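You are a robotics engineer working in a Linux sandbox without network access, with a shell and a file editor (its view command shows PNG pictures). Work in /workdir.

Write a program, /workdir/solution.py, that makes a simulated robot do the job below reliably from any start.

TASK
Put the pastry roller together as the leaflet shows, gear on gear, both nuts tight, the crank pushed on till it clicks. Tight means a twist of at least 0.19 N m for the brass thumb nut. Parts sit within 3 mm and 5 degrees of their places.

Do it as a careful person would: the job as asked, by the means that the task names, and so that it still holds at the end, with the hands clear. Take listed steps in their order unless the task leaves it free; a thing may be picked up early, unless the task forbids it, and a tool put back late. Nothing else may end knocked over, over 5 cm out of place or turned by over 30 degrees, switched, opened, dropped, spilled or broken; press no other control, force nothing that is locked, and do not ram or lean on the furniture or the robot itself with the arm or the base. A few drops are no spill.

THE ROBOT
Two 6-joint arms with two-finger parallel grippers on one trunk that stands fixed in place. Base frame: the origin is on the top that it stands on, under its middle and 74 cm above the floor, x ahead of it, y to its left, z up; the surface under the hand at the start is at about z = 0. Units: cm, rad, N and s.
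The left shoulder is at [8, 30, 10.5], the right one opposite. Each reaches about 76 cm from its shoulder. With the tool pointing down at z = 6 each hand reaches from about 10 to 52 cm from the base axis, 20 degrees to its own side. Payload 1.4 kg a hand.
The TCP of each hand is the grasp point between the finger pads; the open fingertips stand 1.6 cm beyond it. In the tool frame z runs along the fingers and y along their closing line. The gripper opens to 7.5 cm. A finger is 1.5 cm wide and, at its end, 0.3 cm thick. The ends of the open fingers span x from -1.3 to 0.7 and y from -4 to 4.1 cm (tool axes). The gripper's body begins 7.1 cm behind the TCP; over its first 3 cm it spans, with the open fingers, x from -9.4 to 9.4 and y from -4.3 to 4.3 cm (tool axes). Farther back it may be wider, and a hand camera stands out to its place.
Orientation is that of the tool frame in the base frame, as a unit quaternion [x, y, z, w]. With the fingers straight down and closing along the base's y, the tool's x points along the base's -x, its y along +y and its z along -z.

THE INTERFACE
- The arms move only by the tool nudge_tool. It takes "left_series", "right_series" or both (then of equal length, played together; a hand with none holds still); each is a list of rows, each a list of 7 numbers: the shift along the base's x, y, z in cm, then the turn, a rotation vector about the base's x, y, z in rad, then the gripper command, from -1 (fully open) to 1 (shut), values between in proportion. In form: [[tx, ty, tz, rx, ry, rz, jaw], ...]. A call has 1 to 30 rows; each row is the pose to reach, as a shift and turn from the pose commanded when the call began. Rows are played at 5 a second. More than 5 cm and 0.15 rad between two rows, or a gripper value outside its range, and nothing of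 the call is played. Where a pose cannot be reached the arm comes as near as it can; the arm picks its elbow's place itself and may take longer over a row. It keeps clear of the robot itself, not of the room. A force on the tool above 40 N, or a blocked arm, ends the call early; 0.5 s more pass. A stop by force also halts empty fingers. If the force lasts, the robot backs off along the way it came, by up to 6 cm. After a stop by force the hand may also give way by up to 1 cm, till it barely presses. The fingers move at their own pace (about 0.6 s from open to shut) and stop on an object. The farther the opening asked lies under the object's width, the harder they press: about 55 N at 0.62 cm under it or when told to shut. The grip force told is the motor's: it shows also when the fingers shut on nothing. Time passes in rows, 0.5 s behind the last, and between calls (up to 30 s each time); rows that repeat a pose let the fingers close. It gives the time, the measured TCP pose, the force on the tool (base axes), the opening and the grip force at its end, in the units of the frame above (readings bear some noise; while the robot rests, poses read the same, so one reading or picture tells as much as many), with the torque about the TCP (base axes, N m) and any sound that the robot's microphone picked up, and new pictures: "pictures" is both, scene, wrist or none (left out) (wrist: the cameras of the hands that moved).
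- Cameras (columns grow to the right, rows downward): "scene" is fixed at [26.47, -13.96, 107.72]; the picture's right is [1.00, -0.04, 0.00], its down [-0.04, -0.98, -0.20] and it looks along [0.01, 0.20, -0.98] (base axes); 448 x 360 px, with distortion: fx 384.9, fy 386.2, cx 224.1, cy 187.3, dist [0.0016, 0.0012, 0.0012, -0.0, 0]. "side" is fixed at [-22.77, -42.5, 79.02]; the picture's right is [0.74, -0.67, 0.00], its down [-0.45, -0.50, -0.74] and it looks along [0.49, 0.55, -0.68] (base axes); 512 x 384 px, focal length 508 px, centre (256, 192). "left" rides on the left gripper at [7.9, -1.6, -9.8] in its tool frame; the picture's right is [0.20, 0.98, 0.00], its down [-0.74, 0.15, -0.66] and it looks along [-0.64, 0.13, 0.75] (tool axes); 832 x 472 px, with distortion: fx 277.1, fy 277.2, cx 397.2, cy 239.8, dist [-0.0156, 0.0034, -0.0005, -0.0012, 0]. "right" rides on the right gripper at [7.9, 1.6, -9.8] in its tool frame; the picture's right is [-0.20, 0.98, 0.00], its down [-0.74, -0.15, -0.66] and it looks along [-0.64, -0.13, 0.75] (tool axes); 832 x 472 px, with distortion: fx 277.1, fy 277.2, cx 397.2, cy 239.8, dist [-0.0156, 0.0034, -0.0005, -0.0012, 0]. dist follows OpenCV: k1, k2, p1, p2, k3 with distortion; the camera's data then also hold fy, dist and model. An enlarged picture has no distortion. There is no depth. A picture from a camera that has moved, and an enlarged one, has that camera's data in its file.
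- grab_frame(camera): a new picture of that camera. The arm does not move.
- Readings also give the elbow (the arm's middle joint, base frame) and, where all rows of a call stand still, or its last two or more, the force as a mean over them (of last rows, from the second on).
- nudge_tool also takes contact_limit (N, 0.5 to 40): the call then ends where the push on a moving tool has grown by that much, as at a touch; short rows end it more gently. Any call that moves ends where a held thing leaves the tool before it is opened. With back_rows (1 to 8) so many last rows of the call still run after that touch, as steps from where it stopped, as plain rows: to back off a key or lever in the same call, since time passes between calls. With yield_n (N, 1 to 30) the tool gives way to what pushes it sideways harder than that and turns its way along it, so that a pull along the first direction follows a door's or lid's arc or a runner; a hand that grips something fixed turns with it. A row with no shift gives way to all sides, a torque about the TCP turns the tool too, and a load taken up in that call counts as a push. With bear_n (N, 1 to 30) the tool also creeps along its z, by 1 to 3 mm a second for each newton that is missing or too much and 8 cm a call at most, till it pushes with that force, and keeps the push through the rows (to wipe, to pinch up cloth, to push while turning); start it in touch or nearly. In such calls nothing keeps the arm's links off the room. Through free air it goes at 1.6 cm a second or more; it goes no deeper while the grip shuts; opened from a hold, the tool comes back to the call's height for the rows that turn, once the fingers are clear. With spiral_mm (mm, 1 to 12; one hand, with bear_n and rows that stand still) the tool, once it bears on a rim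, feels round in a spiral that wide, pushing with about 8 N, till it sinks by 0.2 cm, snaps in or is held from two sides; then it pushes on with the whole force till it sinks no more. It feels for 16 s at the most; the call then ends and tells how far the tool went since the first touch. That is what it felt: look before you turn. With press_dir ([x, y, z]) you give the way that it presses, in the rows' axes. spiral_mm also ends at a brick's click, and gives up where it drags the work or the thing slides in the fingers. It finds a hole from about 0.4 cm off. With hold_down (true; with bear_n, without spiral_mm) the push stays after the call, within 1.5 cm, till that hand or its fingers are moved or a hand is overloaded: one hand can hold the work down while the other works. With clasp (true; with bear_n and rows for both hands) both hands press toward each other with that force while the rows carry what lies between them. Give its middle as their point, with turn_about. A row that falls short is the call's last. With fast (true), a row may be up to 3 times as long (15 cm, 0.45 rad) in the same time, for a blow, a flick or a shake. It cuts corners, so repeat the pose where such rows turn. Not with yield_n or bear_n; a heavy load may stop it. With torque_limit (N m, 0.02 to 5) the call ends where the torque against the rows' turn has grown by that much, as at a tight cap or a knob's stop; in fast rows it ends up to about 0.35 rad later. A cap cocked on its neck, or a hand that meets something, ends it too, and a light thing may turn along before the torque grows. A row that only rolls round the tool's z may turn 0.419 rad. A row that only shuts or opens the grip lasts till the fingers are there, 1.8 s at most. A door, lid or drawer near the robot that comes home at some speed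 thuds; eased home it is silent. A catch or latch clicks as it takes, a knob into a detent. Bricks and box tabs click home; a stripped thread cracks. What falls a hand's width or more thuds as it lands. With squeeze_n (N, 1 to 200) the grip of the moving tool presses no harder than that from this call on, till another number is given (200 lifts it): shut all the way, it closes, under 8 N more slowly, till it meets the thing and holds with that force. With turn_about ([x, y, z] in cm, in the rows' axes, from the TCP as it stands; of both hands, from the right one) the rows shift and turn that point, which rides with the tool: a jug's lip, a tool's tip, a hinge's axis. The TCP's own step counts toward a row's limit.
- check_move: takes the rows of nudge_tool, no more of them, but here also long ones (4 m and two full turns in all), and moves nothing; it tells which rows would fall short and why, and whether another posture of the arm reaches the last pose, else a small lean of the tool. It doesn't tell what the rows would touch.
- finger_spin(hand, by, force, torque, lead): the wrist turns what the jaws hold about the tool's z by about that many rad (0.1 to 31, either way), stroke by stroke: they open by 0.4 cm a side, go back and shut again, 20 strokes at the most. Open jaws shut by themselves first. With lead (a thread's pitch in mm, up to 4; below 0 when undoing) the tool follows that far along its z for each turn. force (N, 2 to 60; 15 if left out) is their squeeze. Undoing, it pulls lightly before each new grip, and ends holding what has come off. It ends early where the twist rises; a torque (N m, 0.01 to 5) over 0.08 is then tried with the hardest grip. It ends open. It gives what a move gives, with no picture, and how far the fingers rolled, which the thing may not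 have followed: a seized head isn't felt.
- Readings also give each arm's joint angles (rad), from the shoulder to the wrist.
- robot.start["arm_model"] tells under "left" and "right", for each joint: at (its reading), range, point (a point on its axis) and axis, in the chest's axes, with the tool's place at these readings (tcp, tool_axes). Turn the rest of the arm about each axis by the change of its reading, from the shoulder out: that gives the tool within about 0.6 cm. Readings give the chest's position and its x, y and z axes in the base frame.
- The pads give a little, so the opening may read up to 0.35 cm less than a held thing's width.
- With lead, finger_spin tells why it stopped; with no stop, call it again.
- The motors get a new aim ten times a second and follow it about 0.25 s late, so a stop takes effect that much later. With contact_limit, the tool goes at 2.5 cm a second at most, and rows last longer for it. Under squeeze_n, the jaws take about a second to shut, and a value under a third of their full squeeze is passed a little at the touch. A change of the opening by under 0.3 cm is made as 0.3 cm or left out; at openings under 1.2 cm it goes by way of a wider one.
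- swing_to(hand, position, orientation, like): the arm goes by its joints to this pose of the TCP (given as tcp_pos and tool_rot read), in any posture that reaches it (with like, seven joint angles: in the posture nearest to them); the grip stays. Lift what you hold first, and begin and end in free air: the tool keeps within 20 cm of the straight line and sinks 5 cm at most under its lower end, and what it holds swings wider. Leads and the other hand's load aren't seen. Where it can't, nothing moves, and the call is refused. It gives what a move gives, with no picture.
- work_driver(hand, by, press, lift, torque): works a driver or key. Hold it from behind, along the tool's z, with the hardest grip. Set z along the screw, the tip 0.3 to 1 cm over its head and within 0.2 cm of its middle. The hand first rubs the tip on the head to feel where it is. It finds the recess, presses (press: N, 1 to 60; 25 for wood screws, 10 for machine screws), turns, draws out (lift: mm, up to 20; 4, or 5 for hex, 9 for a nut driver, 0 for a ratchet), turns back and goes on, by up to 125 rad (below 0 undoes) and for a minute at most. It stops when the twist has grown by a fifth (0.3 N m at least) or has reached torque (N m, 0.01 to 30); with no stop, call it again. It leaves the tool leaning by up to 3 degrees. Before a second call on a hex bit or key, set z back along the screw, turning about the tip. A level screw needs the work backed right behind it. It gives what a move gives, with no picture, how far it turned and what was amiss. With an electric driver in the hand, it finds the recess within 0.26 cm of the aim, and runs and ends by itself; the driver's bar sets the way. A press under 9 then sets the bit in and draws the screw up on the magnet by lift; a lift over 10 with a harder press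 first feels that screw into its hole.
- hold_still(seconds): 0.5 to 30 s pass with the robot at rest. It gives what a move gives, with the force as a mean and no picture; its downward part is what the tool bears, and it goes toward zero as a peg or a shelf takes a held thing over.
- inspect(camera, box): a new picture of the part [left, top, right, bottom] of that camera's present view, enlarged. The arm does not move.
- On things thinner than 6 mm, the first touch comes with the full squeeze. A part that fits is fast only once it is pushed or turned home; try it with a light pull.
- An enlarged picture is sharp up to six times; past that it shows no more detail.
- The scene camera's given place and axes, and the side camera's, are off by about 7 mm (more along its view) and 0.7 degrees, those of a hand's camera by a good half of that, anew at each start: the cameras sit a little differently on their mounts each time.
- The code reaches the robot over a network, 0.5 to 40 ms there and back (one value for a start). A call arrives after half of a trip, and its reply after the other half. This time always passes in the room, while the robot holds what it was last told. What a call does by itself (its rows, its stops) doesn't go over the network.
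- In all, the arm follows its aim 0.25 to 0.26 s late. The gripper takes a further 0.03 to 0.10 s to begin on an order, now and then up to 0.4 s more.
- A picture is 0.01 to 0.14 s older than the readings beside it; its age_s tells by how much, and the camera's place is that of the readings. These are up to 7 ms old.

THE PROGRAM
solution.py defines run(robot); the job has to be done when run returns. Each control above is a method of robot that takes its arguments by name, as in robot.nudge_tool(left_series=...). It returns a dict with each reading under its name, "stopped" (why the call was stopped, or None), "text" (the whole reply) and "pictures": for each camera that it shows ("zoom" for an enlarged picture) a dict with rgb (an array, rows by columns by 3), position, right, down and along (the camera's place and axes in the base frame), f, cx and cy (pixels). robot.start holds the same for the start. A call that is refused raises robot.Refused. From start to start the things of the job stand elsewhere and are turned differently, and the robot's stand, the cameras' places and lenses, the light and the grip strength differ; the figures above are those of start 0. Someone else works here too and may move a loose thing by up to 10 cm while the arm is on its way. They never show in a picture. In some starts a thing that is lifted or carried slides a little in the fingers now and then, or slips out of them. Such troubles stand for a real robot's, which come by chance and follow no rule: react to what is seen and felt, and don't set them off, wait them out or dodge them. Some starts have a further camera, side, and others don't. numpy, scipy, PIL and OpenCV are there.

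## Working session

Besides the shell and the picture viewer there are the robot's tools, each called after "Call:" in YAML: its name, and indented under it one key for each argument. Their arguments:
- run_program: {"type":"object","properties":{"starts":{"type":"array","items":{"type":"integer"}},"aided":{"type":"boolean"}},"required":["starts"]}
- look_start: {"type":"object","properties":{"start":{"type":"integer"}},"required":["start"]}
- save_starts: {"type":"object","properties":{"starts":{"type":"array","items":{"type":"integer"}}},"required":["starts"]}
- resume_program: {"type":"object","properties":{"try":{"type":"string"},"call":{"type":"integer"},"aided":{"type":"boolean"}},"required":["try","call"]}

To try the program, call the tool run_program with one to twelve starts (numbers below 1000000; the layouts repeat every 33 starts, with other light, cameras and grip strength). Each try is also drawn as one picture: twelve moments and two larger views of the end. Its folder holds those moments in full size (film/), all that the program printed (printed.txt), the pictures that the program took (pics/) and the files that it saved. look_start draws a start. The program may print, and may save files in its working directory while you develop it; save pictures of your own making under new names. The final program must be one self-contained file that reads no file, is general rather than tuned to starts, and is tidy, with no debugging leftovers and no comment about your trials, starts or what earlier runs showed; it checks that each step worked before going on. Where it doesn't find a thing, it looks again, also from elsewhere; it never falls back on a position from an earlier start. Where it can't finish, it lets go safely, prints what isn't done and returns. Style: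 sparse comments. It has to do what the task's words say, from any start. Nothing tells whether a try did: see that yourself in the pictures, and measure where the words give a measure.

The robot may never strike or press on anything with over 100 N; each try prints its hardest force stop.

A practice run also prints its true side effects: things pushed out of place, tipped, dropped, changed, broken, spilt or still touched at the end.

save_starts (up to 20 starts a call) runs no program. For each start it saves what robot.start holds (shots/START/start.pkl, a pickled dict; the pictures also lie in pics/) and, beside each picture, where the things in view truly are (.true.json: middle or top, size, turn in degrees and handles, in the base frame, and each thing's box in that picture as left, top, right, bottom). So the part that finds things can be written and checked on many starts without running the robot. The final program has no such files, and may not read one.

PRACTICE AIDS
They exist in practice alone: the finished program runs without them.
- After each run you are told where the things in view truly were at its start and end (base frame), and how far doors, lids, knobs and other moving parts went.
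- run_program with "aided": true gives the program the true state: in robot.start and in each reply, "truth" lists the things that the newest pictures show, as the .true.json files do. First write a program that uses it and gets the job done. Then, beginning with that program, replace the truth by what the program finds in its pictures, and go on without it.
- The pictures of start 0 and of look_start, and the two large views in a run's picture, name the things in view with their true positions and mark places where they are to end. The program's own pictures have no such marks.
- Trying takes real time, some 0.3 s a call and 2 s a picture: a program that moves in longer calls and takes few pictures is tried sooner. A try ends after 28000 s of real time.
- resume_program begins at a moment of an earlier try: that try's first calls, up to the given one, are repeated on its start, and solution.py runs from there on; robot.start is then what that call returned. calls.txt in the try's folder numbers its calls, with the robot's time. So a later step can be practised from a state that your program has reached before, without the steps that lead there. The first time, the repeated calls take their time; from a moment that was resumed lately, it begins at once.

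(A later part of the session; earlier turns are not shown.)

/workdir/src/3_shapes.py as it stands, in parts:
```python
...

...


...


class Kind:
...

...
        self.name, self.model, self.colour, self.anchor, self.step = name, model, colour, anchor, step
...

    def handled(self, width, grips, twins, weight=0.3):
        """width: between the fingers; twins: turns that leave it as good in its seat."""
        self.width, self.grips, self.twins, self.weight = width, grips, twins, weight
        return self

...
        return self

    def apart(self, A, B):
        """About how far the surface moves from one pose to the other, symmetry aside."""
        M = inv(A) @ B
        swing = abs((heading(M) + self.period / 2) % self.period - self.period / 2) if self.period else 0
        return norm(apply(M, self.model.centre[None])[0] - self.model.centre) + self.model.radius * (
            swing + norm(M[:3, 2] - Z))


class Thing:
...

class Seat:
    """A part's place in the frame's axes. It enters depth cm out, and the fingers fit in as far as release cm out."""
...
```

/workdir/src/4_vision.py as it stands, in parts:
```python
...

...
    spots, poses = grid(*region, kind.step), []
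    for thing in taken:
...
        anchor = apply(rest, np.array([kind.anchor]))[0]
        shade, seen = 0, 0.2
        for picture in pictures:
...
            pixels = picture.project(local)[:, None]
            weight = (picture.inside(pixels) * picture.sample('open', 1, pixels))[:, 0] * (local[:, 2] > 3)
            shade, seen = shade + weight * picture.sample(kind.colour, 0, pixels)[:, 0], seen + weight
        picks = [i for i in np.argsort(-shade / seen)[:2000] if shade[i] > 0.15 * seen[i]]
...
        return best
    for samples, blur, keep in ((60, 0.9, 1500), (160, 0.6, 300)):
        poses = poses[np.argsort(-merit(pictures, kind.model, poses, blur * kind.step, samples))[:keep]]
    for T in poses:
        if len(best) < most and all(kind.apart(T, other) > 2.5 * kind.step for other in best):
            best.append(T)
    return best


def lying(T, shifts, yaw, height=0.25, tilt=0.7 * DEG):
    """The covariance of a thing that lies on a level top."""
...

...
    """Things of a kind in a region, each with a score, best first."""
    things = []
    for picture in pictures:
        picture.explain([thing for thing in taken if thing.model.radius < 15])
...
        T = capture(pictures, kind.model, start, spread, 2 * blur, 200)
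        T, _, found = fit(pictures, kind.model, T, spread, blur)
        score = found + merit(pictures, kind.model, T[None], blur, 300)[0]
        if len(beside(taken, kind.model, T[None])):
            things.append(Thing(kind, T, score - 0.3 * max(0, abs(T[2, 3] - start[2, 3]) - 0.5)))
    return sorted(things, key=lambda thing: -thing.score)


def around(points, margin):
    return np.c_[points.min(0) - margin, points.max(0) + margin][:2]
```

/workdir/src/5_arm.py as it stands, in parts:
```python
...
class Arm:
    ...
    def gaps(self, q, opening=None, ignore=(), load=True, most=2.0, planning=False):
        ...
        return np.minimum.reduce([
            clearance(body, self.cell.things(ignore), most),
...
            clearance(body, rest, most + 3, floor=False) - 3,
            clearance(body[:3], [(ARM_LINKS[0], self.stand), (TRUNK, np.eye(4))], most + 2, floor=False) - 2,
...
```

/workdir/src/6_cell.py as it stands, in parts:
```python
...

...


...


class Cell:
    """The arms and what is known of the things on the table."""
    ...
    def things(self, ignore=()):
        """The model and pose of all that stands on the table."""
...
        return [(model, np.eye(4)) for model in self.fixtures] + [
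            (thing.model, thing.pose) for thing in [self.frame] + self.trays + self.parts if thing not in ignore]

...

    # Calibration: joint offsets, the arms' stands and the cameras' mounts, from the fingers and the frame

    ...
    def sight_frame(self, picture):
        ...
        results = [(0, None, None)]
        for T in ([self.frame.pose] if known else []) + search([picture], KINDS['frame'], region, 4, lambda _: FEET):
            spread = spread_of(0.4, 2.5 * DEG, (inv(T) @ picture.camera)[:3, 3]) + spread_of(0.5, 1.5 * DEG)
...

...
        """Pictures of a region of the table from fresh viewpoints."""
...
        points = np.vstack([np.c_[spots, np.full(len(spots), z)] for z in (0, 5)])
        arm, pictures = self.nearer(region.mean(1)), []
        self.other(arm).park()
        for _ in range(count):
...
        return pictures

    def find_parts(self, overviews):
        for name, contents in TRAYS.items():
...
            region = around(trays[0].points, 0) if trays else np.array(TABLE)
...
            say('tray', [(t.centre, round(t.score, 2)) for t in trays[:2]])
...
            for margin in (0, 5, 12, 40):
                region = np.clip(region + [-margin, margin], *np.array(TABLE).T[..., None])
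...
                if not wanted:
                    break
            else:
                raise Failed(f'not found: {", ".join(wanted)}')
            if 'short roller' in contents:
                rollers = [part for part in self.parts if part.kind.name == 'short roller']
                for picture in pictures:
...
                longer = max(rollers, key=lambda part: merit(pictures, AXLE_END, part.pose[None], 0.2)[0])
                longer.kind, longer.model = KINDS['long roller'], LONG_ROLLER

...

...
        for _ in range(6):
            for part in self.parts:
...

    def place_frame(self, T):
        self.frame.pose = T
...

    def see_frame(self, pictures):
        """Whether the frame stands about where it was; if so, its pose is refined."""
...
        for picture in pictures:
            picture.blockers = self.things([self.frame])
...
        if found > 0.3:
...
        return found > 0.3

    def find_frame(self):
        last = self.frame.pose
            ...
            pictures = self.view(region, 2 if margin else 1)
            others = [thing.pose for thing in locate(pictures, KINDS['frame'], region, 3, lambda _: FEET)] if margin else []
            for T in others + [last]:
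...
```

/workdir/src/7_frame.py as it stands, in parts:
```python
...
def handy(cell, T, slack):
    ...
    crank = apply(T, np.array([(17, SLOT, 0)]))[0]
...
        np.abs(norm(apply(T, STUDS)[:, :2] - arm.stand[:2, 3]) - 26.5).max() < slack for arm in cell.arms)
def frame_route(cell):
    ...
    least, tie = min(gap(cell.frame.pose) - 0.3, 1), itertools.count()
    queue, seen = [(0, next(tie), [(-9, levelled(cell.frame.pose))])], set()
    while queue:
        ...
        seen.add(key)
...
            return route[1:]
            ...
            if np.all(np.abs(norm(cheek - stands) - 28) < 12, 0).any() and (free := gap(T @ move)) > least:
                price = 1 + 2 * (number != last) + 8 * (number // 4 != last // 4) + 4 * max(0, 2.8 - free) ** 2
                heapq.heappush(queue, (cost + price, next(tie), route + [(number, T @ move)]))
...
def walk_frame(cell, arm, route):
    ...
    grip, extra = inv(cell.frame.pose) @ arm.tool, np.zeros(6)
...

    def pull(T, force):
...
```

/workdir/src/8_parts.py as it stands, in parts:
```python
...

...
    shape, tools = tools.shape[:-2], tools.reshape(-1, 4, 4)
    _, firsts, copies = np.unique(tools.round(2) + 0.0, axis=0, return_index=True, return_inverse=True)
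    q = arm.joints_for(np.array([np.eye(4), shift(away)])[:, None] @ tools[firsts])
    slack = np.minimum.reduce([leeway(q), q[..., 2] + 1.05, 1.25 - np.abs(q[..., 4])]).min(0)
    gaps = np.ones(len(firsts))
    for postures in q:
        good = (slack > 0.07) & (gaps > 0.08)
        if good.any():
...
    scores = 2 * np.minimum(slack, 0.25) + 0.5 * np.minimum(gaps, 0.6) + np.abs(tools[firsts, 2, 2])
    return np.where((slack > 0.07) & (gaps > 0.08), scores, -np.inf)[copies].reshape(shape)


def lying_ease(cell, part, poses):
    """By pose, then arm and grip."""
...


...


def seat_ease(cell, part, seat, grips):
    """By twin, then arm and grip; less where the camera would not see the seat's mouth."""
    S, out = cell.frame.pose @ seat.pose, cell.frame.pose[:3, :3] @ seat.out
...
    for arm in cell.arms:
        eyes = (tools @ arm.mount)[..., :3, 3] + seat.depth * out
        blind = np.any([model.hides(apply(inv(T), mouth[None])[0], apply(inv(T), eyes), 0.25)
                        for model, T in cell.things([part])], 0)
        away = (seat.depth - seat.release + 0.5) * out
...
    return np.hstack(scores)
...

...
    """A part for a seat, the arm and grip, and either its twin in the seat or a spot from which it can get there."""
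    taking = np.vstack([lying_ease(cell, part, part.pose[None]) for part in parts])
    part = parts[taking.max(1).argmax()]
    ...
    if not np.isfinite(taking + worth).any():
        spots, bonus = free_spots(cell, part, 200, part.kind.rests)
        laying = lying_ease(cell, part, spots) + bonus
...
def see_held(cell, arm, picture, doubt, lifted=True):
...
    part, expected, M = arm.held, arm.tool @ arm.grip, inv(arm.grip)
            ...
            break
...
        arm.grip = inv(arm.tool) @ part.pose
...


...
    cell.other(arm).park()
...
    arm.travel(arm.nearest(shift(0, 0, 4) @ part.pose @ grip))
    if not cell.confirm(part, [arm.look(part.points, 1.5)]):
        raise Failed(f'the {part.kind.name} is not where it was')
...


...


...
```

```bash
cd /workdir && grep -h stroke runs/029_start5/log.txt | sed -n '1,3p;12,15p' | cut -c1-110; cp -r src tmp/src_bak3 && sed -i -E "s/\(0, 0, 1.6\), 1\.2[0-9]+\)/(0, 0, 1.6), 1.275)/" src/3_shapes.py && python - <<'EOF'
exec(open('tmp/sub.py').read())
cut('src/3_shapes.py','class Kind:','class Seat:','''def pinches(point, axis, width, shallow=0.0):
    """Tool poses all round a closing axis through a point, each with the width between the fingers."""
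    angles = np.add.outer(range(0, 360, 90), (-38, -20, 0, 20, 38)).ravel()
    first = pose(np.array([np.cross(axis, spokes(axis, 1)[0]), axis, spokes(axis, 1)[0]]).T, point)
    tools = first @ turns(Y, angles) @ turns(Z, (0, 180))[:, None] @ shift(0, 0, -1 - shallow)
    return [(tool, width) for tool in np.vstack(tools)]


def resting(model, poses):
    """The poses, each raised or lowered till the model stands on z = 0."""
    return shift(-apply(poses, np.vstack(model.corners))[..., 2].min(-1)[..., None] * Z) @ poses


class Kind:
    """A sort of thing. anchor: a point of a telling colour; period: of its turn about z; rests: how it lies."""

    def __init__(self, name, model, colour, anchor, step, period, rests=(0,)):
        self.name, self.model, self.colour, self.anchor, self.step = name, model, colour, anchor, step
        self.period, self.rests, self.falls = period, resting(model, turns(X, rests)), []

    def handled(self, width, grips, twins, weight=0.3):
        """width: between the fingers; twins: turns that leave it as good in its seat."""
        self.width, self.grips, self.twins, self.weight = width, grips, twins, weight
        return self

    def tipping(self, about_x, about_y, *pinches):
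        """How else it can lie after a fall, and how it can be taken then."""
        self.falls = [resting(self.model, turn(axis, angle * DEG))
                      for axis, angles in ((X, about_x), (Y, about_y)) for angle in angles]
        self.pinches, self.spans = map(np.array, zip(*itertools.chain(*pinches)))
        return self

    def apart(self, A, B):
        """About how far the surface moves from one pose to the other, symmetry aside."""
        M = inv(A) @ B
        swing = abs((heading(M) + self.period / 2) % self.period - self.period / 2) if self.period else 0
        return norm(apply(M, self.model.centre[None])[0] - self.model.centre) + self.model.radius * (
            swing + norm(M[:3, 2] - Z))


class Thing:
    def __init__(self, kind, T, score=0.0):
        self.kind, self.model, self.pose, self.score = kind, kind.model, T, score
        self.seat, self.lost = None, False

    @property
    def centre(self):
        return apply(self.pose, self.model.centre[None])[0]

    @property
    def points(self):
        return apply(self.pose, self.model.points)

    @property
    def tipped(self):
        return len(self.kind.falls) > 0 and self.pose[2, 2] < 0.9

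    def covers(self, spots, margin=0.3):
        """Whether spots lie within its footprint."""
        sides = ConvexHull(self.points[:, :2]).equations
        return (spots[..., :2] @ sides[:, :2].T + sides[:, 2]).max(-1) < margin


def block_kind(name, model, colour, anchor, spot, middle, shallow):
    return Kind(name, model, colour, anchor, 0.4, np.pi).handled(2.7, grips((90, 270), spot), HALF_TURNS).tipping(
        (90, 180), (90,), pinches(middle * Z, X, 2.7, shallow), pinches(middle * Z, Y, 3.4, shallow))


def roller_kind(name, model):
    holds = np.vstack([grips((0, 180), (ahead, -0.4), range(-20, 21, 10)) for ahead in (0, 2.8)])
    return Kind(name, model, 'black', (-10.6, 0, 0.8), 0.5, 2 * np.pi).handled(
        3.6, holds, turns(X, range(-30, 31, 10)), 3)


HALF_TURNS = turns(Z, (0, 180))
KINDS = {kind.name: kind for kind in (
    Kind('frame', FRAME, 'green', (0, 0, 1.2), 1.2, 2 * np.pi),
    Kind('narrow tray', tray_model(15, 11), 'steel', (0, 0, 0.4), 1.5, np.pi),
    Kind('wide tray', tray_model(15, 14), 'steel', (0, 0, 0.4), 1.5, np.pi),
    block_kind('bearing', BEARING, 'brass', (0, 0.9, 1.4), (0.75, 1.1), 0.9, 0.3),
    block_kind('spacer', SPACER, 'black', (0, 0, 2.5), (0.3, 2.3), 1.6, 0),
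    block_kind('pressure block', PRESSURE, 'red', (0, 0, 1.1), (0.2, 1.25), 0.72, 0.5),
    roller_kind('long roller', LONG_ROLLER),
    roller_kind('short roller', SHORT_ROLLER),
    Kind('feed table', FEED_TABLE, 'steel', (0, 0, 7.3), 0.8, np.pi)
    .handled(4.2, np.vstack([grips((0, 180), (ahead, 6.3)) for ahead in (0, 2.5)]), HALF_TURNS, 1)
    .tipping((91.5, 180), (), *[pinches((0, y, 7), Z, 1.0) for y in (-0.8, 0.8)],
             *[pinches((x, 0, 1.5), X, 0.4) for x in (-5, 5)]),
    Kind('cap', CAP, 'green', (0, 0, 0.9), 0.4, np.pi)
    .handled(1.8, grips((90, 270), (0.2, 0.95)), HALF_TURNS)
    .tipping((180,), (90,), pinches(0.55 * Z, Y, 7.0, 0.65), pinches(0.55 * Z, X, 1.8, 0.65)),
    Kind('nut', NUT, 'brass', (0.7, 0, 1.3), 0.3, 0)
    .handled(2.56, grips(range(0, 360, 30), (0.1, 0.9), [-14]), turns(Z, range(0, 360, 15)))
    .tipping((40, 90, 180), (), *[pinches(1.05 * Z, axis, 2.56, 0.55) for axis in rot(np.outer((0, 1, 2), Z)) @ X]),
    Kind('crank', CRANK, 'green', (1.2, 0, 0.5), 0.4, 2 * np.pi, (0, 180))
    .handled(2.2, np.vstack(shift(4.7, 4.4, 0) @ turns(X, (0, 180))[:, None] @ grips((0, 180), (0, 0))),
             turns(X, range(0, 360, 15))))}


''')
cut('src/4_vision.py','def search(','def lying(','''def search(pictures, kind, region, most, floor, taken=(), rests=None):
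    """The likeliest distinct poses of a kind of thing in a region, best first. floor gives the height of spots."""
    spots, poses = grid(*region, kind.step), []
    for thing in taken:
        spots = spots[~thing.covers(spots, 0)]
    spots = np.c_[spots, np.zeros(len(spots)) + floor(spots)]
    for rest in kind.rests if rests is None else rests:
        anchor = apply(rest, np.array([kind.anchor]))[0]
        shade, seen = 0, 0.2
        for picture in pictures:
            local = apply(inv(picture.camera), spots + anchor * Z)
            pixels = picture.project(local)[:, None]
            weight = (picture.inside(pixels) * picture.sample('open', 1, pixels))[:, 0] * (local[:, 2] > 3)
            shade, seen = shade + weight * picture.sample(kind.colour, 0, pixels)[:, 0], seen + weight
        picks = [i for i in np.argsort(-shade / seen)[:2000] if shade[i] > 0.15 * seen[i]]
        period = kind.period if abs(rest[2, 2]) > 0.9 else 2 * np.pi
        yaws = np.linspace(0, period, int(period * kind.model.radius / kind.step / 1.3) + 1, endpoint=False)
        poses += [shift(spots[picks]) @ turn(Z, yaw) @ shift(-anchor * [1, 1, 0]) @ rest for yaw in yaws if picks]
    poses, best = beside(taken, kind.model, np.vstack(poses)) if poses else [], []
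    if not len(poses):
        return best
    for samples, blur, keep in ((60, 0.9, 1500), (160, 0.6, 300)):
        poses = poses[np.argsort(-merit(pictures, kind.model, poses, blur * kind.step, samples))[:keep]]
    for T in poses:
        if len(best) < most and all(kind.apart(T, other) > 2.5 * kind.step for other in best):
            best.append(T)
    return best


''')
cut('src/4_vision.py','def locate(','def around(','''def locate(pictures, kind, region, most, floor, taken=(), rests=None, blur=0.3, tilt=0.3 * DEG):
    """Things of a kind in a region, each with a score, best first."""
    things = []
    for picture in pictures:
        picture.explain([thing for thing in taken if thing.model.radius < 15])
    for start in search(pictures, kind, region, most, floor, taken, rests):
        spread = lying(start, kind.step, 1.5 * kind.step / kind.model.radius, 0.15, tilt)
        T = capture(pictures, kind.model, start, spread, 2 * blur, 200)
        T, _, found = fit(pictures, kind.model, T, spread, blur)
        score = found + merit(pictures, kind.model, T[None], blur, 300)[0]
        if len(beside(taken, kind.model, T[None])):
            things.append(Thing(kind, T, score - 0.3 * max(0, abs(T[2, 3] - start[2, 3]) - 0.5)))
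    return sorted(things, key=lambda thing: -thing.score)


''')
sub('src/6_cell.py',
"        ignore = [None, *ignore] + [arm.held for arm in self.arms]\n","        ignore = [None, *ignore] + [arm.held for arm in self.arms] + [part for part in self.parts if part.lost]\n",
"search([picture], KINDS['frame'], region, 4):","search([picture], KINDS['frame'], region, 4, lambda _: FEET):",
"    # Calibration:",'''    def floor(self, spots):
        """The height of what lies under spots: the table, a tray or the frame's base."""
        tops = [(tray, TRAY_FLOOR) for tray in self.trays] + [(self.frame, FEET + 1.2)]
        return np.max([thing.covers(spots, 0) * top for thing, top in tops], 0)

    # Calibration:''')
cut('src/6_cell.py','    def view(self, region','    def place_frame(','''    def view(self, region, count, near=30):
        """Pictures of a region of the table from fresh viewpoints."""
        spots = grid(*region, near / 6)
        points = np.vstack([np.c_[spots, np.full(len(spots), z)] for z in (0, 5)])
        arm, pictures = self.nearer(region.mean(1)), []
        self.other(arm).park()
        for _ in range(count):
            arm.face(points, near, 1.5 * near, 0.08)
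            pictures.append(arm.look(points, near / 10))
        return pictures

    def find_parts(self, overviews):
        for name, contents in TRAYS.items():
            trays = locate(overviews, KINDS[name], ((22, 44), TABLE[1]), 4, lambda _: 0, [self.frame] + self.trays, blur=0.5)
            region = around(trays[0].points, 0) if trays else np.array(TABLE)
            pictures, wanted = self.view(region, 2), list(contents)
            say('tray', [(t.centre, round(t.score, 2)) for t in trays[:2]])
            if trays and trays[0].score > LIKELY:
                tray = trays[0]
                tray.pose = fit(pictures, tray.model, tray.pose, lying(tray.pose, 0.7, 2 * DEG, 0.1), 0.7)[0]
                self.trays.append(tray)
                say('tray', tray.centre, heading(tray.pose) / DEG)
            for margin in (0, 5, 12, 40):
                region = np.clip(region + [-margin, margin], *np.array(TABLE).T[..., None])
                pictures += (self.view(region, 2) if margin else []) + (overviews if margin == 12 else [])
                for name in list(wanted):
                    if part := self.find(KINDS[name], pictures, region, [KINDS[name].rests], [self.frame]):
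                        self.parts.append(part)
                        wanted.remove(name)
                if not wanted:
                    break
            else:
                raise Failed(f'not found: {", ".join(wanted)}')
            if 'short roller' in contents:
                rollers = [part for part in self.parts if part.kind.name == 'short roller']
                for picture in pictures:
                    picture.explain([])
                longer = max(rollers, key=lambda part: merit(pictures, AXLE_END, part.pose[None], 0.2)[0])
                longer.kind, longer.model = KINDS['long roller'], LONG_ROLLER

    def find(self, kind, pictures, region, groups, taken, **options):
        """The likeliest part of a kind that is not known yet, lying in one of the groups of rests; or None."""
        taken = taken + [part for part in self.parts if not part.lost]
        things = [thing for rests in groups
                  for thing in locate(pictures, kind, region, max(3, 6 // len(groups)), self.floor, taken, rests, **options)]
        say('found', kind.name, [(t.centre, t.pose[2, :3].round(1), round(float(t.score), 2)) for t in sorted(things, key=lambda t: -t.score)[:1 + 4 * (len(groups) > 1)]])
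        return max((thing for thing in things if thing.score > LIKELY), key=lambda thing: thing.score, default=None)

    def confirm(self, part, pictures):
        """Whether a loose part lies about where it was; if so, its pose is refined."""
        for picture in pictures:
            picture.blockers = self.things([part])
            picture.explain([other for other in self.parts if other is not part and not other.lost])
        spread = lying(part.pose, 0.4, 0.5 / part.model.radius, 0.15, 0.4 * DEG)
        T = capture(pictures, part.model, part.pose, spread, 0.3, 200)
        T, _, found = fit(pictures, part.model, T, spread, 0.2, part.pose)
        score = merit(pictures, part.model, T[None], 0.25)[0]
        say('confirm', part.kind.name, round(found, 2), round(score, 2), twist(inv(part.pose) @ T))
        for picture in pictures:
            picture.blockers = []
        part.lost = found < 0.22 or found + score < LIKELY
        part.pose = part.pose if part.lost else T
        return not part.lost

    def make_out(self, part, pictures, region):
        """Looks for a lost part in pictures, then from close by to tell how it lies."""
        kind = part.kind
        groups, taken = [kind.rests] + [[T] for T in kind.falls], [self.frame] * (kind.colour == 'green')
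        if thing := self.find(kind, pictures, region, groups, taken):
            part.pose, part.lost, region = thing.pose, False, around(thing.points, 1)
            pictures = self.view(region, 2, 11 + 2 * kind.model.radius ** 0.9)
            part.lost = True
            if thing := self.find(kind, pictures, region, groups, taken, blur=0.2, tilt=3 * DEG):
                part.pose, part.lost = thing.pose, False

    def find_again(self, part):
        """Looks for a lost part round its last place, then farther off; checks its neighbours on the way."""
        last = part.centre[:2]
        tiles = sorted(grid((21, 45), (-55, 56), 22), key=lambda tile: norm(tile - last))
        for centre in [last, last, *tiles]:
            region = np.clip(centre[:, None] + [-13, 13], *np.array(TABLE).T[..., None])
            pictures = self.view(region, 2)
            for other in self.parts:
                if other.seat is None and not other.lost and norm(other.centre[:2] - centre) < 10:
                    self.confirm(other, pictures)
            self.make_out(part, pictures, region)
            if not part.lost:
                return
        raise Failed(f'the {part.kind.name} was not found again')

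''')
cut('src/6_cell.py','    def see_frame(self','    def find_frame(','''    def see_frame(self, pictures):
        """Whether the frame stands about where it was; if so, its pose is refined."""
        mounted, T = [part for part in self.parts if part.seat is not None], self.frame.pose
        for picture in pictures:
            picture.blockers = self.things([self.frame])
            picture.explain(mounted)
        spread = lying(T, 0.8, 4 * DEG, 0.25, (0.5 if mounted else 2) * DEG)
        fits = [fit(pictures, FRAME, start, spread, 0.5, T) for start in (T, capture(pictures, FRAME, T, spread, 0.6))]
        T, _, found = max(fits, key=lambda result: result[2])
        say('see_frame', [round(f[2], 2) for f in fits], twist(inv(self.frame.pose) @ T))
        if found > 0.3:
            self.place_frame(T if askew(T) else levelled(T))
        return found > 0.3

''')
sub('src/6_cell.py',"locate(pictures, KINDS['frame'], region, 3)] if margin else []","locate(pictures, KINDS['frame'], region, 3, lambda _: FEET)] if margin else []",
'class Cell:','''def levelled(T):
    return flat(*T[:2, 3], heading(T), FEET)


def askew(T):
    return norm(T[2, :2]) > 2 * DEG


class Cell:''')
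sub('src/7_frame.py',
"    return norm(crank) > 18 - slack and crank[0] < 38 + slack and any(","    return not askew(T) and norm(crank) > 18 - slack and crank[0] < 38 + slack and any(",
"[(-9, cell.frame.pose)])], set()","[(-9, levelled(cell.frame.pose))])], set()",
"        if handy(cell, T, 3) and gap(T) > 1.5:","        if len(route) > 1 and handy(cell, T, 3) and gap(T) > 1.5:",
"+ max(0, 2.5 - free) ** 2","+ 4 * max(0, 2.8 - free) ** 2",
"    height, width = arm.tool[2, 3], arm.opening\n","    height, width = FEET + grip[2, 3], arm.opening\n")
cut('src/8_parts.py','def ease(','def plan(','''def ease(arm, part, tools, away, opening):
    """How freely the open hand gets to each tool pose from a shift away; -inf where it can't."""
    shape, tools = tools.shape[:-2], tools.reshape(-1, 4, 4)
    _, firsts, copies = np.unique(tools.round(2) + 0.0, axis=0, return_index=True, return_inverse=True)
    q = arm.joints_for(np.array([np.eye(4), shift(away)])[:, None] @ tools[firsts])
    slack = np.minimum.reduce([leeway(q), q[..., 2] + 1.05, 1.25 - np.abs(q[..., 4])]).min(0)
    gaps = np.ones(len(firsts))
    for postures in q:
        good = (slack > 0.07) & (gaps > 0.08)
        if good.any():
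            gaps[good] = np.minimum(gaps[good], arm.gaps(postures[good], min(opening, 7.5), [part], False, 0.7, True))
    scores = 2 * np.minimum(slack, 0.25) + 0.5 * np.minimum(gaps, 0.6) + np.abs(tools[firsts, 2, 2])
    return np.where((slack > 0.07) & (gaps > 0.08), scores, -np.inf)[copies].reshape(shape)


def lying_ease(cell, part, poses):
    """By pose, then arm and grip."""
    tools = poses[:, None] @ part.kind.grips
    return np.hstack([ease(arm, part, tools, 4 * Z, part.kind.width + 1.5) for arm in cell.arms])


def righting_ease(cell, part, poses):
    """By pose, then arm and pinch; far more for pinches that come from nearer the part's top."""
    kind, scores = part.kind, np.empty((len(poses), 2, len(part.kind.pinches)))
    for (i, arm), span in itertools.product(enumerate(cell.arms), set(kind.spans)):
        tools = poses[:, None] @ kind.pinches[kind.spans == span]
        scores[:, i, kind.spans == span] = ease(arm, part, tools, 4 * Z, span + 1.5)
    return (scores - 10 * kind.pinches[:, 2, 2]).reshape(len(poses), -1)


def seat_ease(cell, part, seat, grips):
    """By twin, then arm and grip; less where the camera would not see the seat's mouth."""
    S, out = cell.frame.pose @ seat.pose, cell.frame.pose[:3, :3] @ seat.out
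    tools, mouth, scores = S @ part.kind.twins[:, None] @ grips, S[:3, 3] + (seat.depth + 0.4) * out, []
    for arm in cell.arms:
        eyes = (tools @ arm.mount)[..., :3, 3] + seat.depth * out
        blind = np.any([model.hides(apply(inv(T), mouth[None])[0], apply(inv(T), eyes), 0.25)
                        for model, T in cell.things([part])], 0)
        away = (seat.depth - seat.release + 0.5) * out
        scores.append(ease(arm, part, shift(seat.release * out) @ tools, away, part.kind.width + 0.7) - 1.5 * blind)
    return np.hstack(scores)


def free_spots(cell, part, count, rests):
    """Poses in which a part can be laid in a tray or on the table between the trays, and a bonus for room."""
    random, sides = np.random.default_rng(0), [thing.centre[1] for thing in cell.trays + [cell.frame]]
    poses = flat(*random.uniform((10, min(sides) - 12, 0), (45, max(sides) + 12, 2 * np.pi), (6000, 3)).T)
    poses = poses @ np.array(rests)[random.integers(len(rests), size=len(poses))]
    points = apply(poses, thinned(part.model.points, 150))
    in_tray = np.any([tray.covers(points, -1.8).all(1) for tray in cell.trays], 0)
    on_table = ~np.any([tray.covers(points, 1.5).any(1) for tray in cell.trays], 0)
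    on_table &= (poses[:, 1, 3] > min(sides)) & (poses[:, 1, 3] < max(sides))
    poses[in_tray, 2, 3] += TRAY_FLOOR
    poses = poses[in_tray | on_table][:6 * count]
    room = clearance([(part.model, poses)], cell.things([part, *cell.trays]), 3, floor=False)
    bonus = 0.2 * room - 0.05 * np.maximum(0, 20 - norm(poses[:, :2, 3]))
    return poses[room > 1.2][:count], bonus[room > 1.2][:count, None]


''')
sub('src/8_parts.py',"free_spots(cell, part, 200)","free_spots(cell, part, 200, part.kind.rests)",
'''def plan(cell, seat):
    """A part for a seat, the arm and grip, and either its twin in the seat or a spot from which it can get there."""
    parts = [part for part in cell.parts if part.kind is seat.kind and part.seat is None]
''','''def plan(cell, seat, parts):
    """A part for a seat, the arm and grip, and either its twin in the seat or a spot from which it can get there."""
''',
'''    if best < 0.2:
        raise Failed(f'the {part.kind.name} cannot be made out in the fingers')
    arm.grip = inv(arm.tool) @ part.pose
''','''    if best > 0.2:
        arm.grip = inv(arm.tool) @ part.pose
    return best > 0.2
''',
'"""Finds how the part sits in the fingers: about as thought, or slid."""','"""Whether the part can be made out in the fingers, about as thought or slid; if so, its grip is refined."""',
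"        see_held(cell, arm, picture, 0.03 + doubt / 6)\n","        if not see_held(cell, arm, picture, 0.03 + doubt / 6):\n            raise Failed(f'the {part.kind.name} cannot be made out in the fingers')\n")
cut('src/8_parts.py','def pick(','# ------------------------------------------------------------ fitting parts','''def pick(cell, arm, part, grip, width):
    cell.other(arm).park()
    arm.width, arm.trim = min(7.5, width + 1.5), np.zeros(6)
    arm.travel(arm.nearest(shift(0, 0, 4) @ part.pose @ grip))
    if not cell.confirm(part, [arm.look(part.points, 1.5)]):
        raise Failed(f'the {part.kind.name} is not where it was')
    if width > 6:
        arm.reach(shift(0, 0, 2) @ part.pose @ grip, 0.1)
    arm.reach(part.pose @ grip, 0.15)
    part.lost = True
    if norm(arm.miss()) > 0.6:
        raise Failed(f'the hand did not get down to the {part.kind.name}')
    arm.jaws(0)
    say('gripped', arm.opening, arm.miss())
    if abs(arm.opening + 0.1 - width) > 0.3:
        arm.jaws(width + 1.5)
        raise Failed(f'the fingers did not close on the {part.kind.name}')
    arm.held, arm.grip, arm.hold_width, arm.trim = part, inv(arm.tool) @ part.pose, arm.opening, np.zeros(6)
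    arm.grip[1, 3] -= (arm.grip @ grip)[1, 3]
    if not see_held(cell, arm, arm.look(part.points, 0.8), 0.15, lifted=False):
        let_go(arm, 1.5, 5 * Z)
        raise Failed(f'the {part.kind.name} cannot be made out in the fingers')
    part.lost = False
    arm.line(shift(0, 0, 4) @ arm.tool)


def let_go(arm, spare, away):
    arm.release()
    arm.jaws(arm.hold_width + 0.08 + spare)
    arm.trim = np.zeros(6)
    arm.line(shift(away) @ arm.pose_at(arm.goal), 1.2)


def lay_down(cell, arm, spot):
    part = arm.held
    arm.travel(arm.nearest(shift(0, 0, 4) @ spot @ inv(arm.grip)), settle=True)
    arm.learn(0.8)
    seen = see_held(cell, arm, arm.look(apply(arm.tool @ arm.grip, part.model.points), 1.5), 0.1)
    arm.line(shift(0, 0, -0.2) @ spot @ inv(arm.grip), 0.6, settle=True)
    say('laid', arm.miss())
    let_go(arm, 1.5, 5 * Z)
    part.pose, part.lost = spot, not seen or part.tipped or spot[2, 2] < 0.999 and len(part.kind.falls) > 0


def on_edge(part, spots, grip):
    """The spots, tilted a little where that spares the hand a steep lean; let go there, the part drops into place."""
    along, centre = (spots @ inv(grip))[:, :3, 2], shift(part.model.centre)
    tilt = np.clip(np.arccos(np.clip(-along[:, 2], -1, 1)) - 36 * DEG, 0, 15 * DEG)
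    tilted = spots @ centre
    tilted[:, :3, :3] = rot(unit(np.cross(along, -Z)) * tilt[:, None]) @ tilted[:, :3, :3]
    return spots @ inv(resting(part.model, spots)) @ resting(part.model, tilted @ inv(centre))


def put_aside(cell, arm):
    """Lays the held part down upright, or else so that it can be taken from nearer its top."""
    part = arm.held
    for rests in filter(len, (part.kind.rests, [T for T in part.kind.falls if T[2, 2] < 0.5])):
        spots, bonus = free_spots(cell, part, 500, rests)
        tilted = on_edge(part, spots, arm.grip) if len(part.kind.falls) else spots
        scores = ease(arm, part, tilted @ inv(arm.grip), 4 * Z, arm.hold_width + 1.5) + bonus[:, 0]
        best = [i for i in np.argsort(-scores)[:120] if np.isfinite(scores[i])]
        if best and rests is not part.kind.rests:
            scores[best] += righting_ease(cell, part, spots[best]).max(1).clip(-50)
        if best:
            return lay_down(cell, arm, tilted[max(best, key=scores.__getitem__)])
    raise Failed(f'there is no place to lay the {part.kind.name}')


def turn_upright(cell, part):
    for _ in range(5):
        if not part.tipped:
            return
        scores = righting_ease(cell, part, part.pose[None])[0]
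        if not np.isfinite(scores).any():
            break
        arm, best = divmod(scores.argmax(), len(part.kind.pinches))
        say('RIGHT', part.kind.name, arm, part.pose[2, :3], part.kind.pinches[best][:3, 2], part.kind.spans[best], (part.pose @ part.kind.pinches[best])[:3, 2])
        pick(cell, cell.arms[arm], part, part.kind.pinches[best], part.kind.spans[best])
        put_aside(cell, cell.arms[arm])
        cell.find_lost()
    raise Failed(f'the {part.kind.name} could not be turned upright')


def fetch(cell, seat):
    """Takes a part for a seat in a grip that fits there, laying it down for a new grip if need be."""
    parts = [part for part in cell.parts if part.kind is seat.kind and part.seat is None]
    for _ in range(5):
        cell.find_lost()
        for part in parts:
            turn_upright(cell, part)
        part, arm, grip, twin, spot = plan(cell, seat, parts)
        say('FETCH', part.kind.name, arm.side, grip[:3, 3], grip[:3, 2], rotvec(twin[:3, :3]) / DEG, spot is not None and (spot[:2, 3], heading(spot) / DEG))
        pick(cell, arm, part, grip, part.kind.width)
        if spot is None:
            return Fitting(cell, arm, seat, twin)
        lay_down(cell, arm, spot)
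    raise Failed(f'the {seat.kind.name} could not be taken')


''')
sub('src/6_cell.py','    def place_frame(','''    def find_lost(self):
        for _ in range(6):
            for part in self.parts:
                if part.lost:
                    self.find_again(part)

    def place_frame(''')
sub('src/8_parts.py',"    return (inv(home) @ T)[:3, 3] @ seat.out if found > 0.3 else None","    out = (inv(home) @ T)[:3, 3] @ seat.out\n    return out if found > 0.35 and out > -0.4 else None",
"LEVEL_DOUBT = 0.02\n\n\n","","(doubt, doubt, LEVEL_DOUBT)","(doubt, doubt, 0.02)")
sub('tmp/t12.py',"LEVEL_DOUBT=float(os.environ.get('LD',LEVEL_DOUBT))\n","")
cut('src/8_parts.py','    def enter(self):','    def lower(self):','''    def enter(self):
        """Lines the part up by sight and brings it into the mouth of its seat, feeling round for it if need be."""
        arm, depth, upright = self.arm, self.seat.depth, self.seat.out is Z
        self.lowest()
        arm.travel(arm.nearest(self.tool(depth + self.seat.wait)), settle=True)
        arm.learn(0.8)
        if not self.see(0.4):
            raise Failed('the frame is not where it was')
        for aside in shift(np.vstack([np.zeros((2, 3)), 0.2 * spokes(self.outward, 3)])):
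            self.lowest()
            arm.reach(self.tool(depth + 0.4), 0.3)
            self.see(0.08)
            arm.reach(aside @ self.tool(depth + 0.3))
            say('before', self.offset())
            arm.line(aside @ self.tool(depth - 0.8), 0.3)
            for radius in (0.2, 0.45, 0.8, 0):
                say('after', self.offset())
                if self.out() < depth - 0.45:
                    return
                circle = shift(radius * spokes(self.outward, 12)) @ aside @ self.tool(depth - 0.5)
                arm.play(arm.nearest(circle), self.push(0 if upright else 4))
            self.level += upright * 0.7 * np.clip(self.out() - depth, -0.15, 0.3)
            arm.line(self.tool(depth + 0.6))
            self.see(0.2)
        raise Failed(f'the {self.part.kind.name} did not go in')

''')
cut('src/8_parts.py','    def check(self',None,'''    def check(self, allowed):
        """Sees that the part is home: looks again if in doubt, and presses it down if it stands proud."""
        cell, arm, part = self.cell, self.arm, self.part
        for attempt in range(6):
            out = gauge(cell, arm, part, self.seat, cell.frame)
            if out is not None and out < allowed:
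                return
            if out is not None and attempt % 2 and self.seat.out is Z:
                arm.width = part.kind.width - 0.9
                above = self.tool(self.seat.depth + 3)
                arm.travel(arm.nearest(above))
                arm.line(self.tool(self.seat.release), settle=True)
                arm.line(above)
            else:
                arm.face(thinned(part.points, 20), 12, 24, 0.3)
        part.seat, part.lost = None, True
        raise Failed(f'the {part.kind.name} is not in its place')

    def set_in(self):
        self.enter()
        self.lower()
        self.leave(0.7, max(2.5, self.seat.depth - self.out() + 2))
''')
sub('src/9_fasten.py','''def screw_on(fitting):
    """Sets a nut on its stud, runs it down with a grip that slips when it seats, and draws it tight."""
    cell, seat, nut = fitting.cell, fitting.seat, fitting.part
    fitting.enter()
    fitting.arm.line(fitting.tool(seat.release - 0.3), 0.5)
    say('on stud', fitting.offset())
    fitting.leave(1.1, 2.5)
    fitting.check(seat.depth)
''','''def set_on_stud(fitting):
    fitting.enter()
    fitting.arm.line(fitting.tool(fitting.seat.release - 0.3), 0.5)
    say('on stud', fitting.offset())
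    fitting.leave(1.1, 2.5)


def tighten(fitting):
    """Runs a nut down with a grip that slips when it seats, and draws it tight."""
    cell, seat, nut = fitting.cell, fitting.seat, fitting.part
''',
'''arm.miss(), (arm.goal - arm.q)[5])
''','''arm.miss(), (arm.goal - arm.q)[5])
            if arm.reading['finger_force'] < 1:
                break
''',
"    fitting.check(0.45)\n","",
'''    for part in [part for part in cell.parts if part.lost]:
        cell.find_again(part)
''','')
cut('src/9_fasten.py','def mount(','def run(','''def mount(cell, seat):
    name, fitting = seat.kind.name, None
    insert, allowed = {'nut': (set_on_stud, seat.depth), 'crank': (push_on, 0.45)}.get(name, (Fitting.set_in, 0.3))
    for attempt in range(8):
        try:
            if attempt:
                recover(cell)
            if fitting is None or fitting.part.seat is None:
                fitting = fetch(cell, seat)
                insert(fitting)
            fitting.check(allowed)
            if name == 'nut':
                tighten(fitting)
            return
        except Failed as trouble:
            print(f'Mishap: {trouble}.')
    raise Failed(f'the {name} could not be mounted')


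''')
sub('src/5_arm.py',"            clearance(body, self.cell.things(ignore), most),\n","            clearance(body, self.cell.things(ignore), most),\n            clearance(body[1:3], [], most + 0.7) - 0.7,\n")
sub('tmp/lay2.py',"T=flat(0,0,(x['yaw']+o)*DEG)@k.rests[0]","T=flat(0,0,(x['yaw']+o)*DEG,.4)@k.rests[0]")
sub('tmp/t9.py',"plan(c,seat)","plan(c,seat,[p for p in c.parts if p.kind is seat.kind and p.seat is None])","len(r),out","len(r),'gap %.1f'%min([clearance([(FRAME,T[None])],c.things([c.frame]),3,False)[0] for _,T in r]+[3]),out")
EOF
./build.sh tmp/x1.py; (OMP_NUM_THREADS=1 python tmp/t9.py 0 1.5 > tmp/o0.txt 2>&1 & OMP_NUM_THREADS=1 python tmp/t9.py 1 1.5 > tmp/o1.txt 2>&1; wait); cat tmp/o0.txt tmp/o1.txt
```

```text
[400 1007s 1166] stroke [-0.05, -0.02, 0.13] 17.8 2.46 [ 0.46 -0.08  0.82] -0.00969801685809002
[402 1013s 1176] stroke [-0.02, 0.08, 0.09] 17.4 2.48 [ 0.35 -0.08  0.14] -0.012809270063928402
[404 1018s 1187] stroke [0.14, -0.07, 0.08] 19.3 2.5 [ 0.32 -0.05  0.11] -0.018995954510675483
[422 1066s 1294] stroke [0.14, -0.14, 0.1] 18.1 2.47 [ 0.32 -0.06  0.06] -0.018676156194040727
[424 1071s 1307] stroke [-0.02, 0.13, 0.08] 19.7 2.5 [ 0.32 -0.07  0.17] -0.0204496349577461
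[426 1077s 1321] stroke [0.21, -0.08, 0.08] 23.1 2.5 [ 0.35 -0.05  0.16] -0.022818859769908162
[428 1082s 1333] stroke [-0.04, 0.07, 0.12] 16.6 2.46 [ 0.33 -0.07  0.16] -0.013707688947782737
0 [27. 10.] 63 26 gap -1.7 r l l rl l ll l l ll l l l167 l167 rl  0 8
2 [31. 10.] 46 0 gap 3.0 r l l r l ll l l ll l l l172 l168 r  0 4
4 [19.  4.] 10 28 gap -0.8 r l l l l ll r l lr l l l163 l171 r  0 5
6 [31. 20.] 66 9 gap -1.5 r l l l l l l l l l l l168 l168 rl  0 3
8 [29. 12.] 34 9 gap -1.7 r l l l l ll l l ll l l l163 l168 r  0 4
10 [21.  4.] 19 11 gap -1.7 r l l r l ll l l ll l l l167 l168 r  0 4
12 [ 32. -19.] 115 8 gap -0.8 r r r r r r r r lr r lr r172 r167 r  0 4
14 [20.  2.] 15 20 gap -1.4 r l l r l ll r l lr l l l167 l168 r  1 4
16 [21.  5.] 20 12 gap -1.7 r l l l l ll l l ll l l l167 l168 r  0 3
18 [ 36. -22.] 122 4 gap -1.3 r r r r r r r r r r lr r167 r167 r  0 2
20 [ 23. -18.] -47 7 gap -1.1 r r r r r r r r r r lr r172 r172 r  0 3
22 [27.  6.] 53 7 gap -0.7 r l l r l ll l l ll l l l164 l167 r  0 4
24 [29. 11.] 62 22 gap -0.8 r l l rl l ll l l ll l l l168 l167 rl  0 8
26 [29. 12.] 70 0 gap 3.0 r l l rl l ll rl l ll l l l167 l167 rl  0 10
28 [20.  2.] 15 26 gap -1.4 r l l r l ll r l lr l l l167 l168 r  0 5
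30 [30.  8.] 52 10 gap -1.3 r l l l l ll l l ll l l l168 l172 r  0 4
32 [26.  8.] 23 5 gap -1.4 r l l r l ll l l ll l l l167 l168 r  0 4
1 [18.  6.] 19 17 gap -1.7 r l l r l ll r l lr l l l164 l172 r  0 4
3 [23.  5.] 43 17 gap -0.8 r l l r l ll r l ll l l l168 l172 r  0 5
5 [ 25. -23.] -52 3 gap -0.7 r r r r r r r r r r lr r168 r171 r  0 3
7 [ 35. -17.] 110 7 gap -0.8 r r r r r r r r r r lr r172 r168 r  0 3
9 [27.  9.] 56 17 gap -1.1 r l l r l ll r l ll l l l168 l167 r  0 5
11 [20.  4.] 2 18 gap -1.0 r l l r l ll r l lr l l l164 l164 r  0 4
13 [28. 10.] 36 11 gap -1.5 r l l rr l ll l l ll l l l167 l168 r  0 5
15 [ 24. -21.] -55 3 gap -0.8 r r r r r r r r r r lr r172 r172 r  0 2
17 [27.  8.] 44 10 gap -1.2 r l l l l ll l l ll l l l168 l167 r  0 4
19 [27. 11.] 45 15 gap -1.7 r l l l l ll l l ll l l l168 l172 r  0 4
21 [29. 11.] 72 20 gap -0.8 r l l rr l ll rl l ll l l l163 l167 rl  0 10
23 [27.  8.] 31 8 gap -1.5 r l l l l ll l l ll l l l167 l168 r  0 4
25 [21.  2.] 12 23 gap -1.1 r l l r l ll r l lr l l l171 l167 r  0 5
27 [ 25. -19.] -49 3 gap -0.9 r r r r r r r r r r lr r172 r168 r  0 3
29 [ 27. -19.] -51 4 gap -0.8 r r r r r r r r r r lr r172 r168 r  0 2
31 [26.  9.] 60 6 gap -0.8 r l l rl l ll rr l ll l l l171 l163 r  0 7
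```

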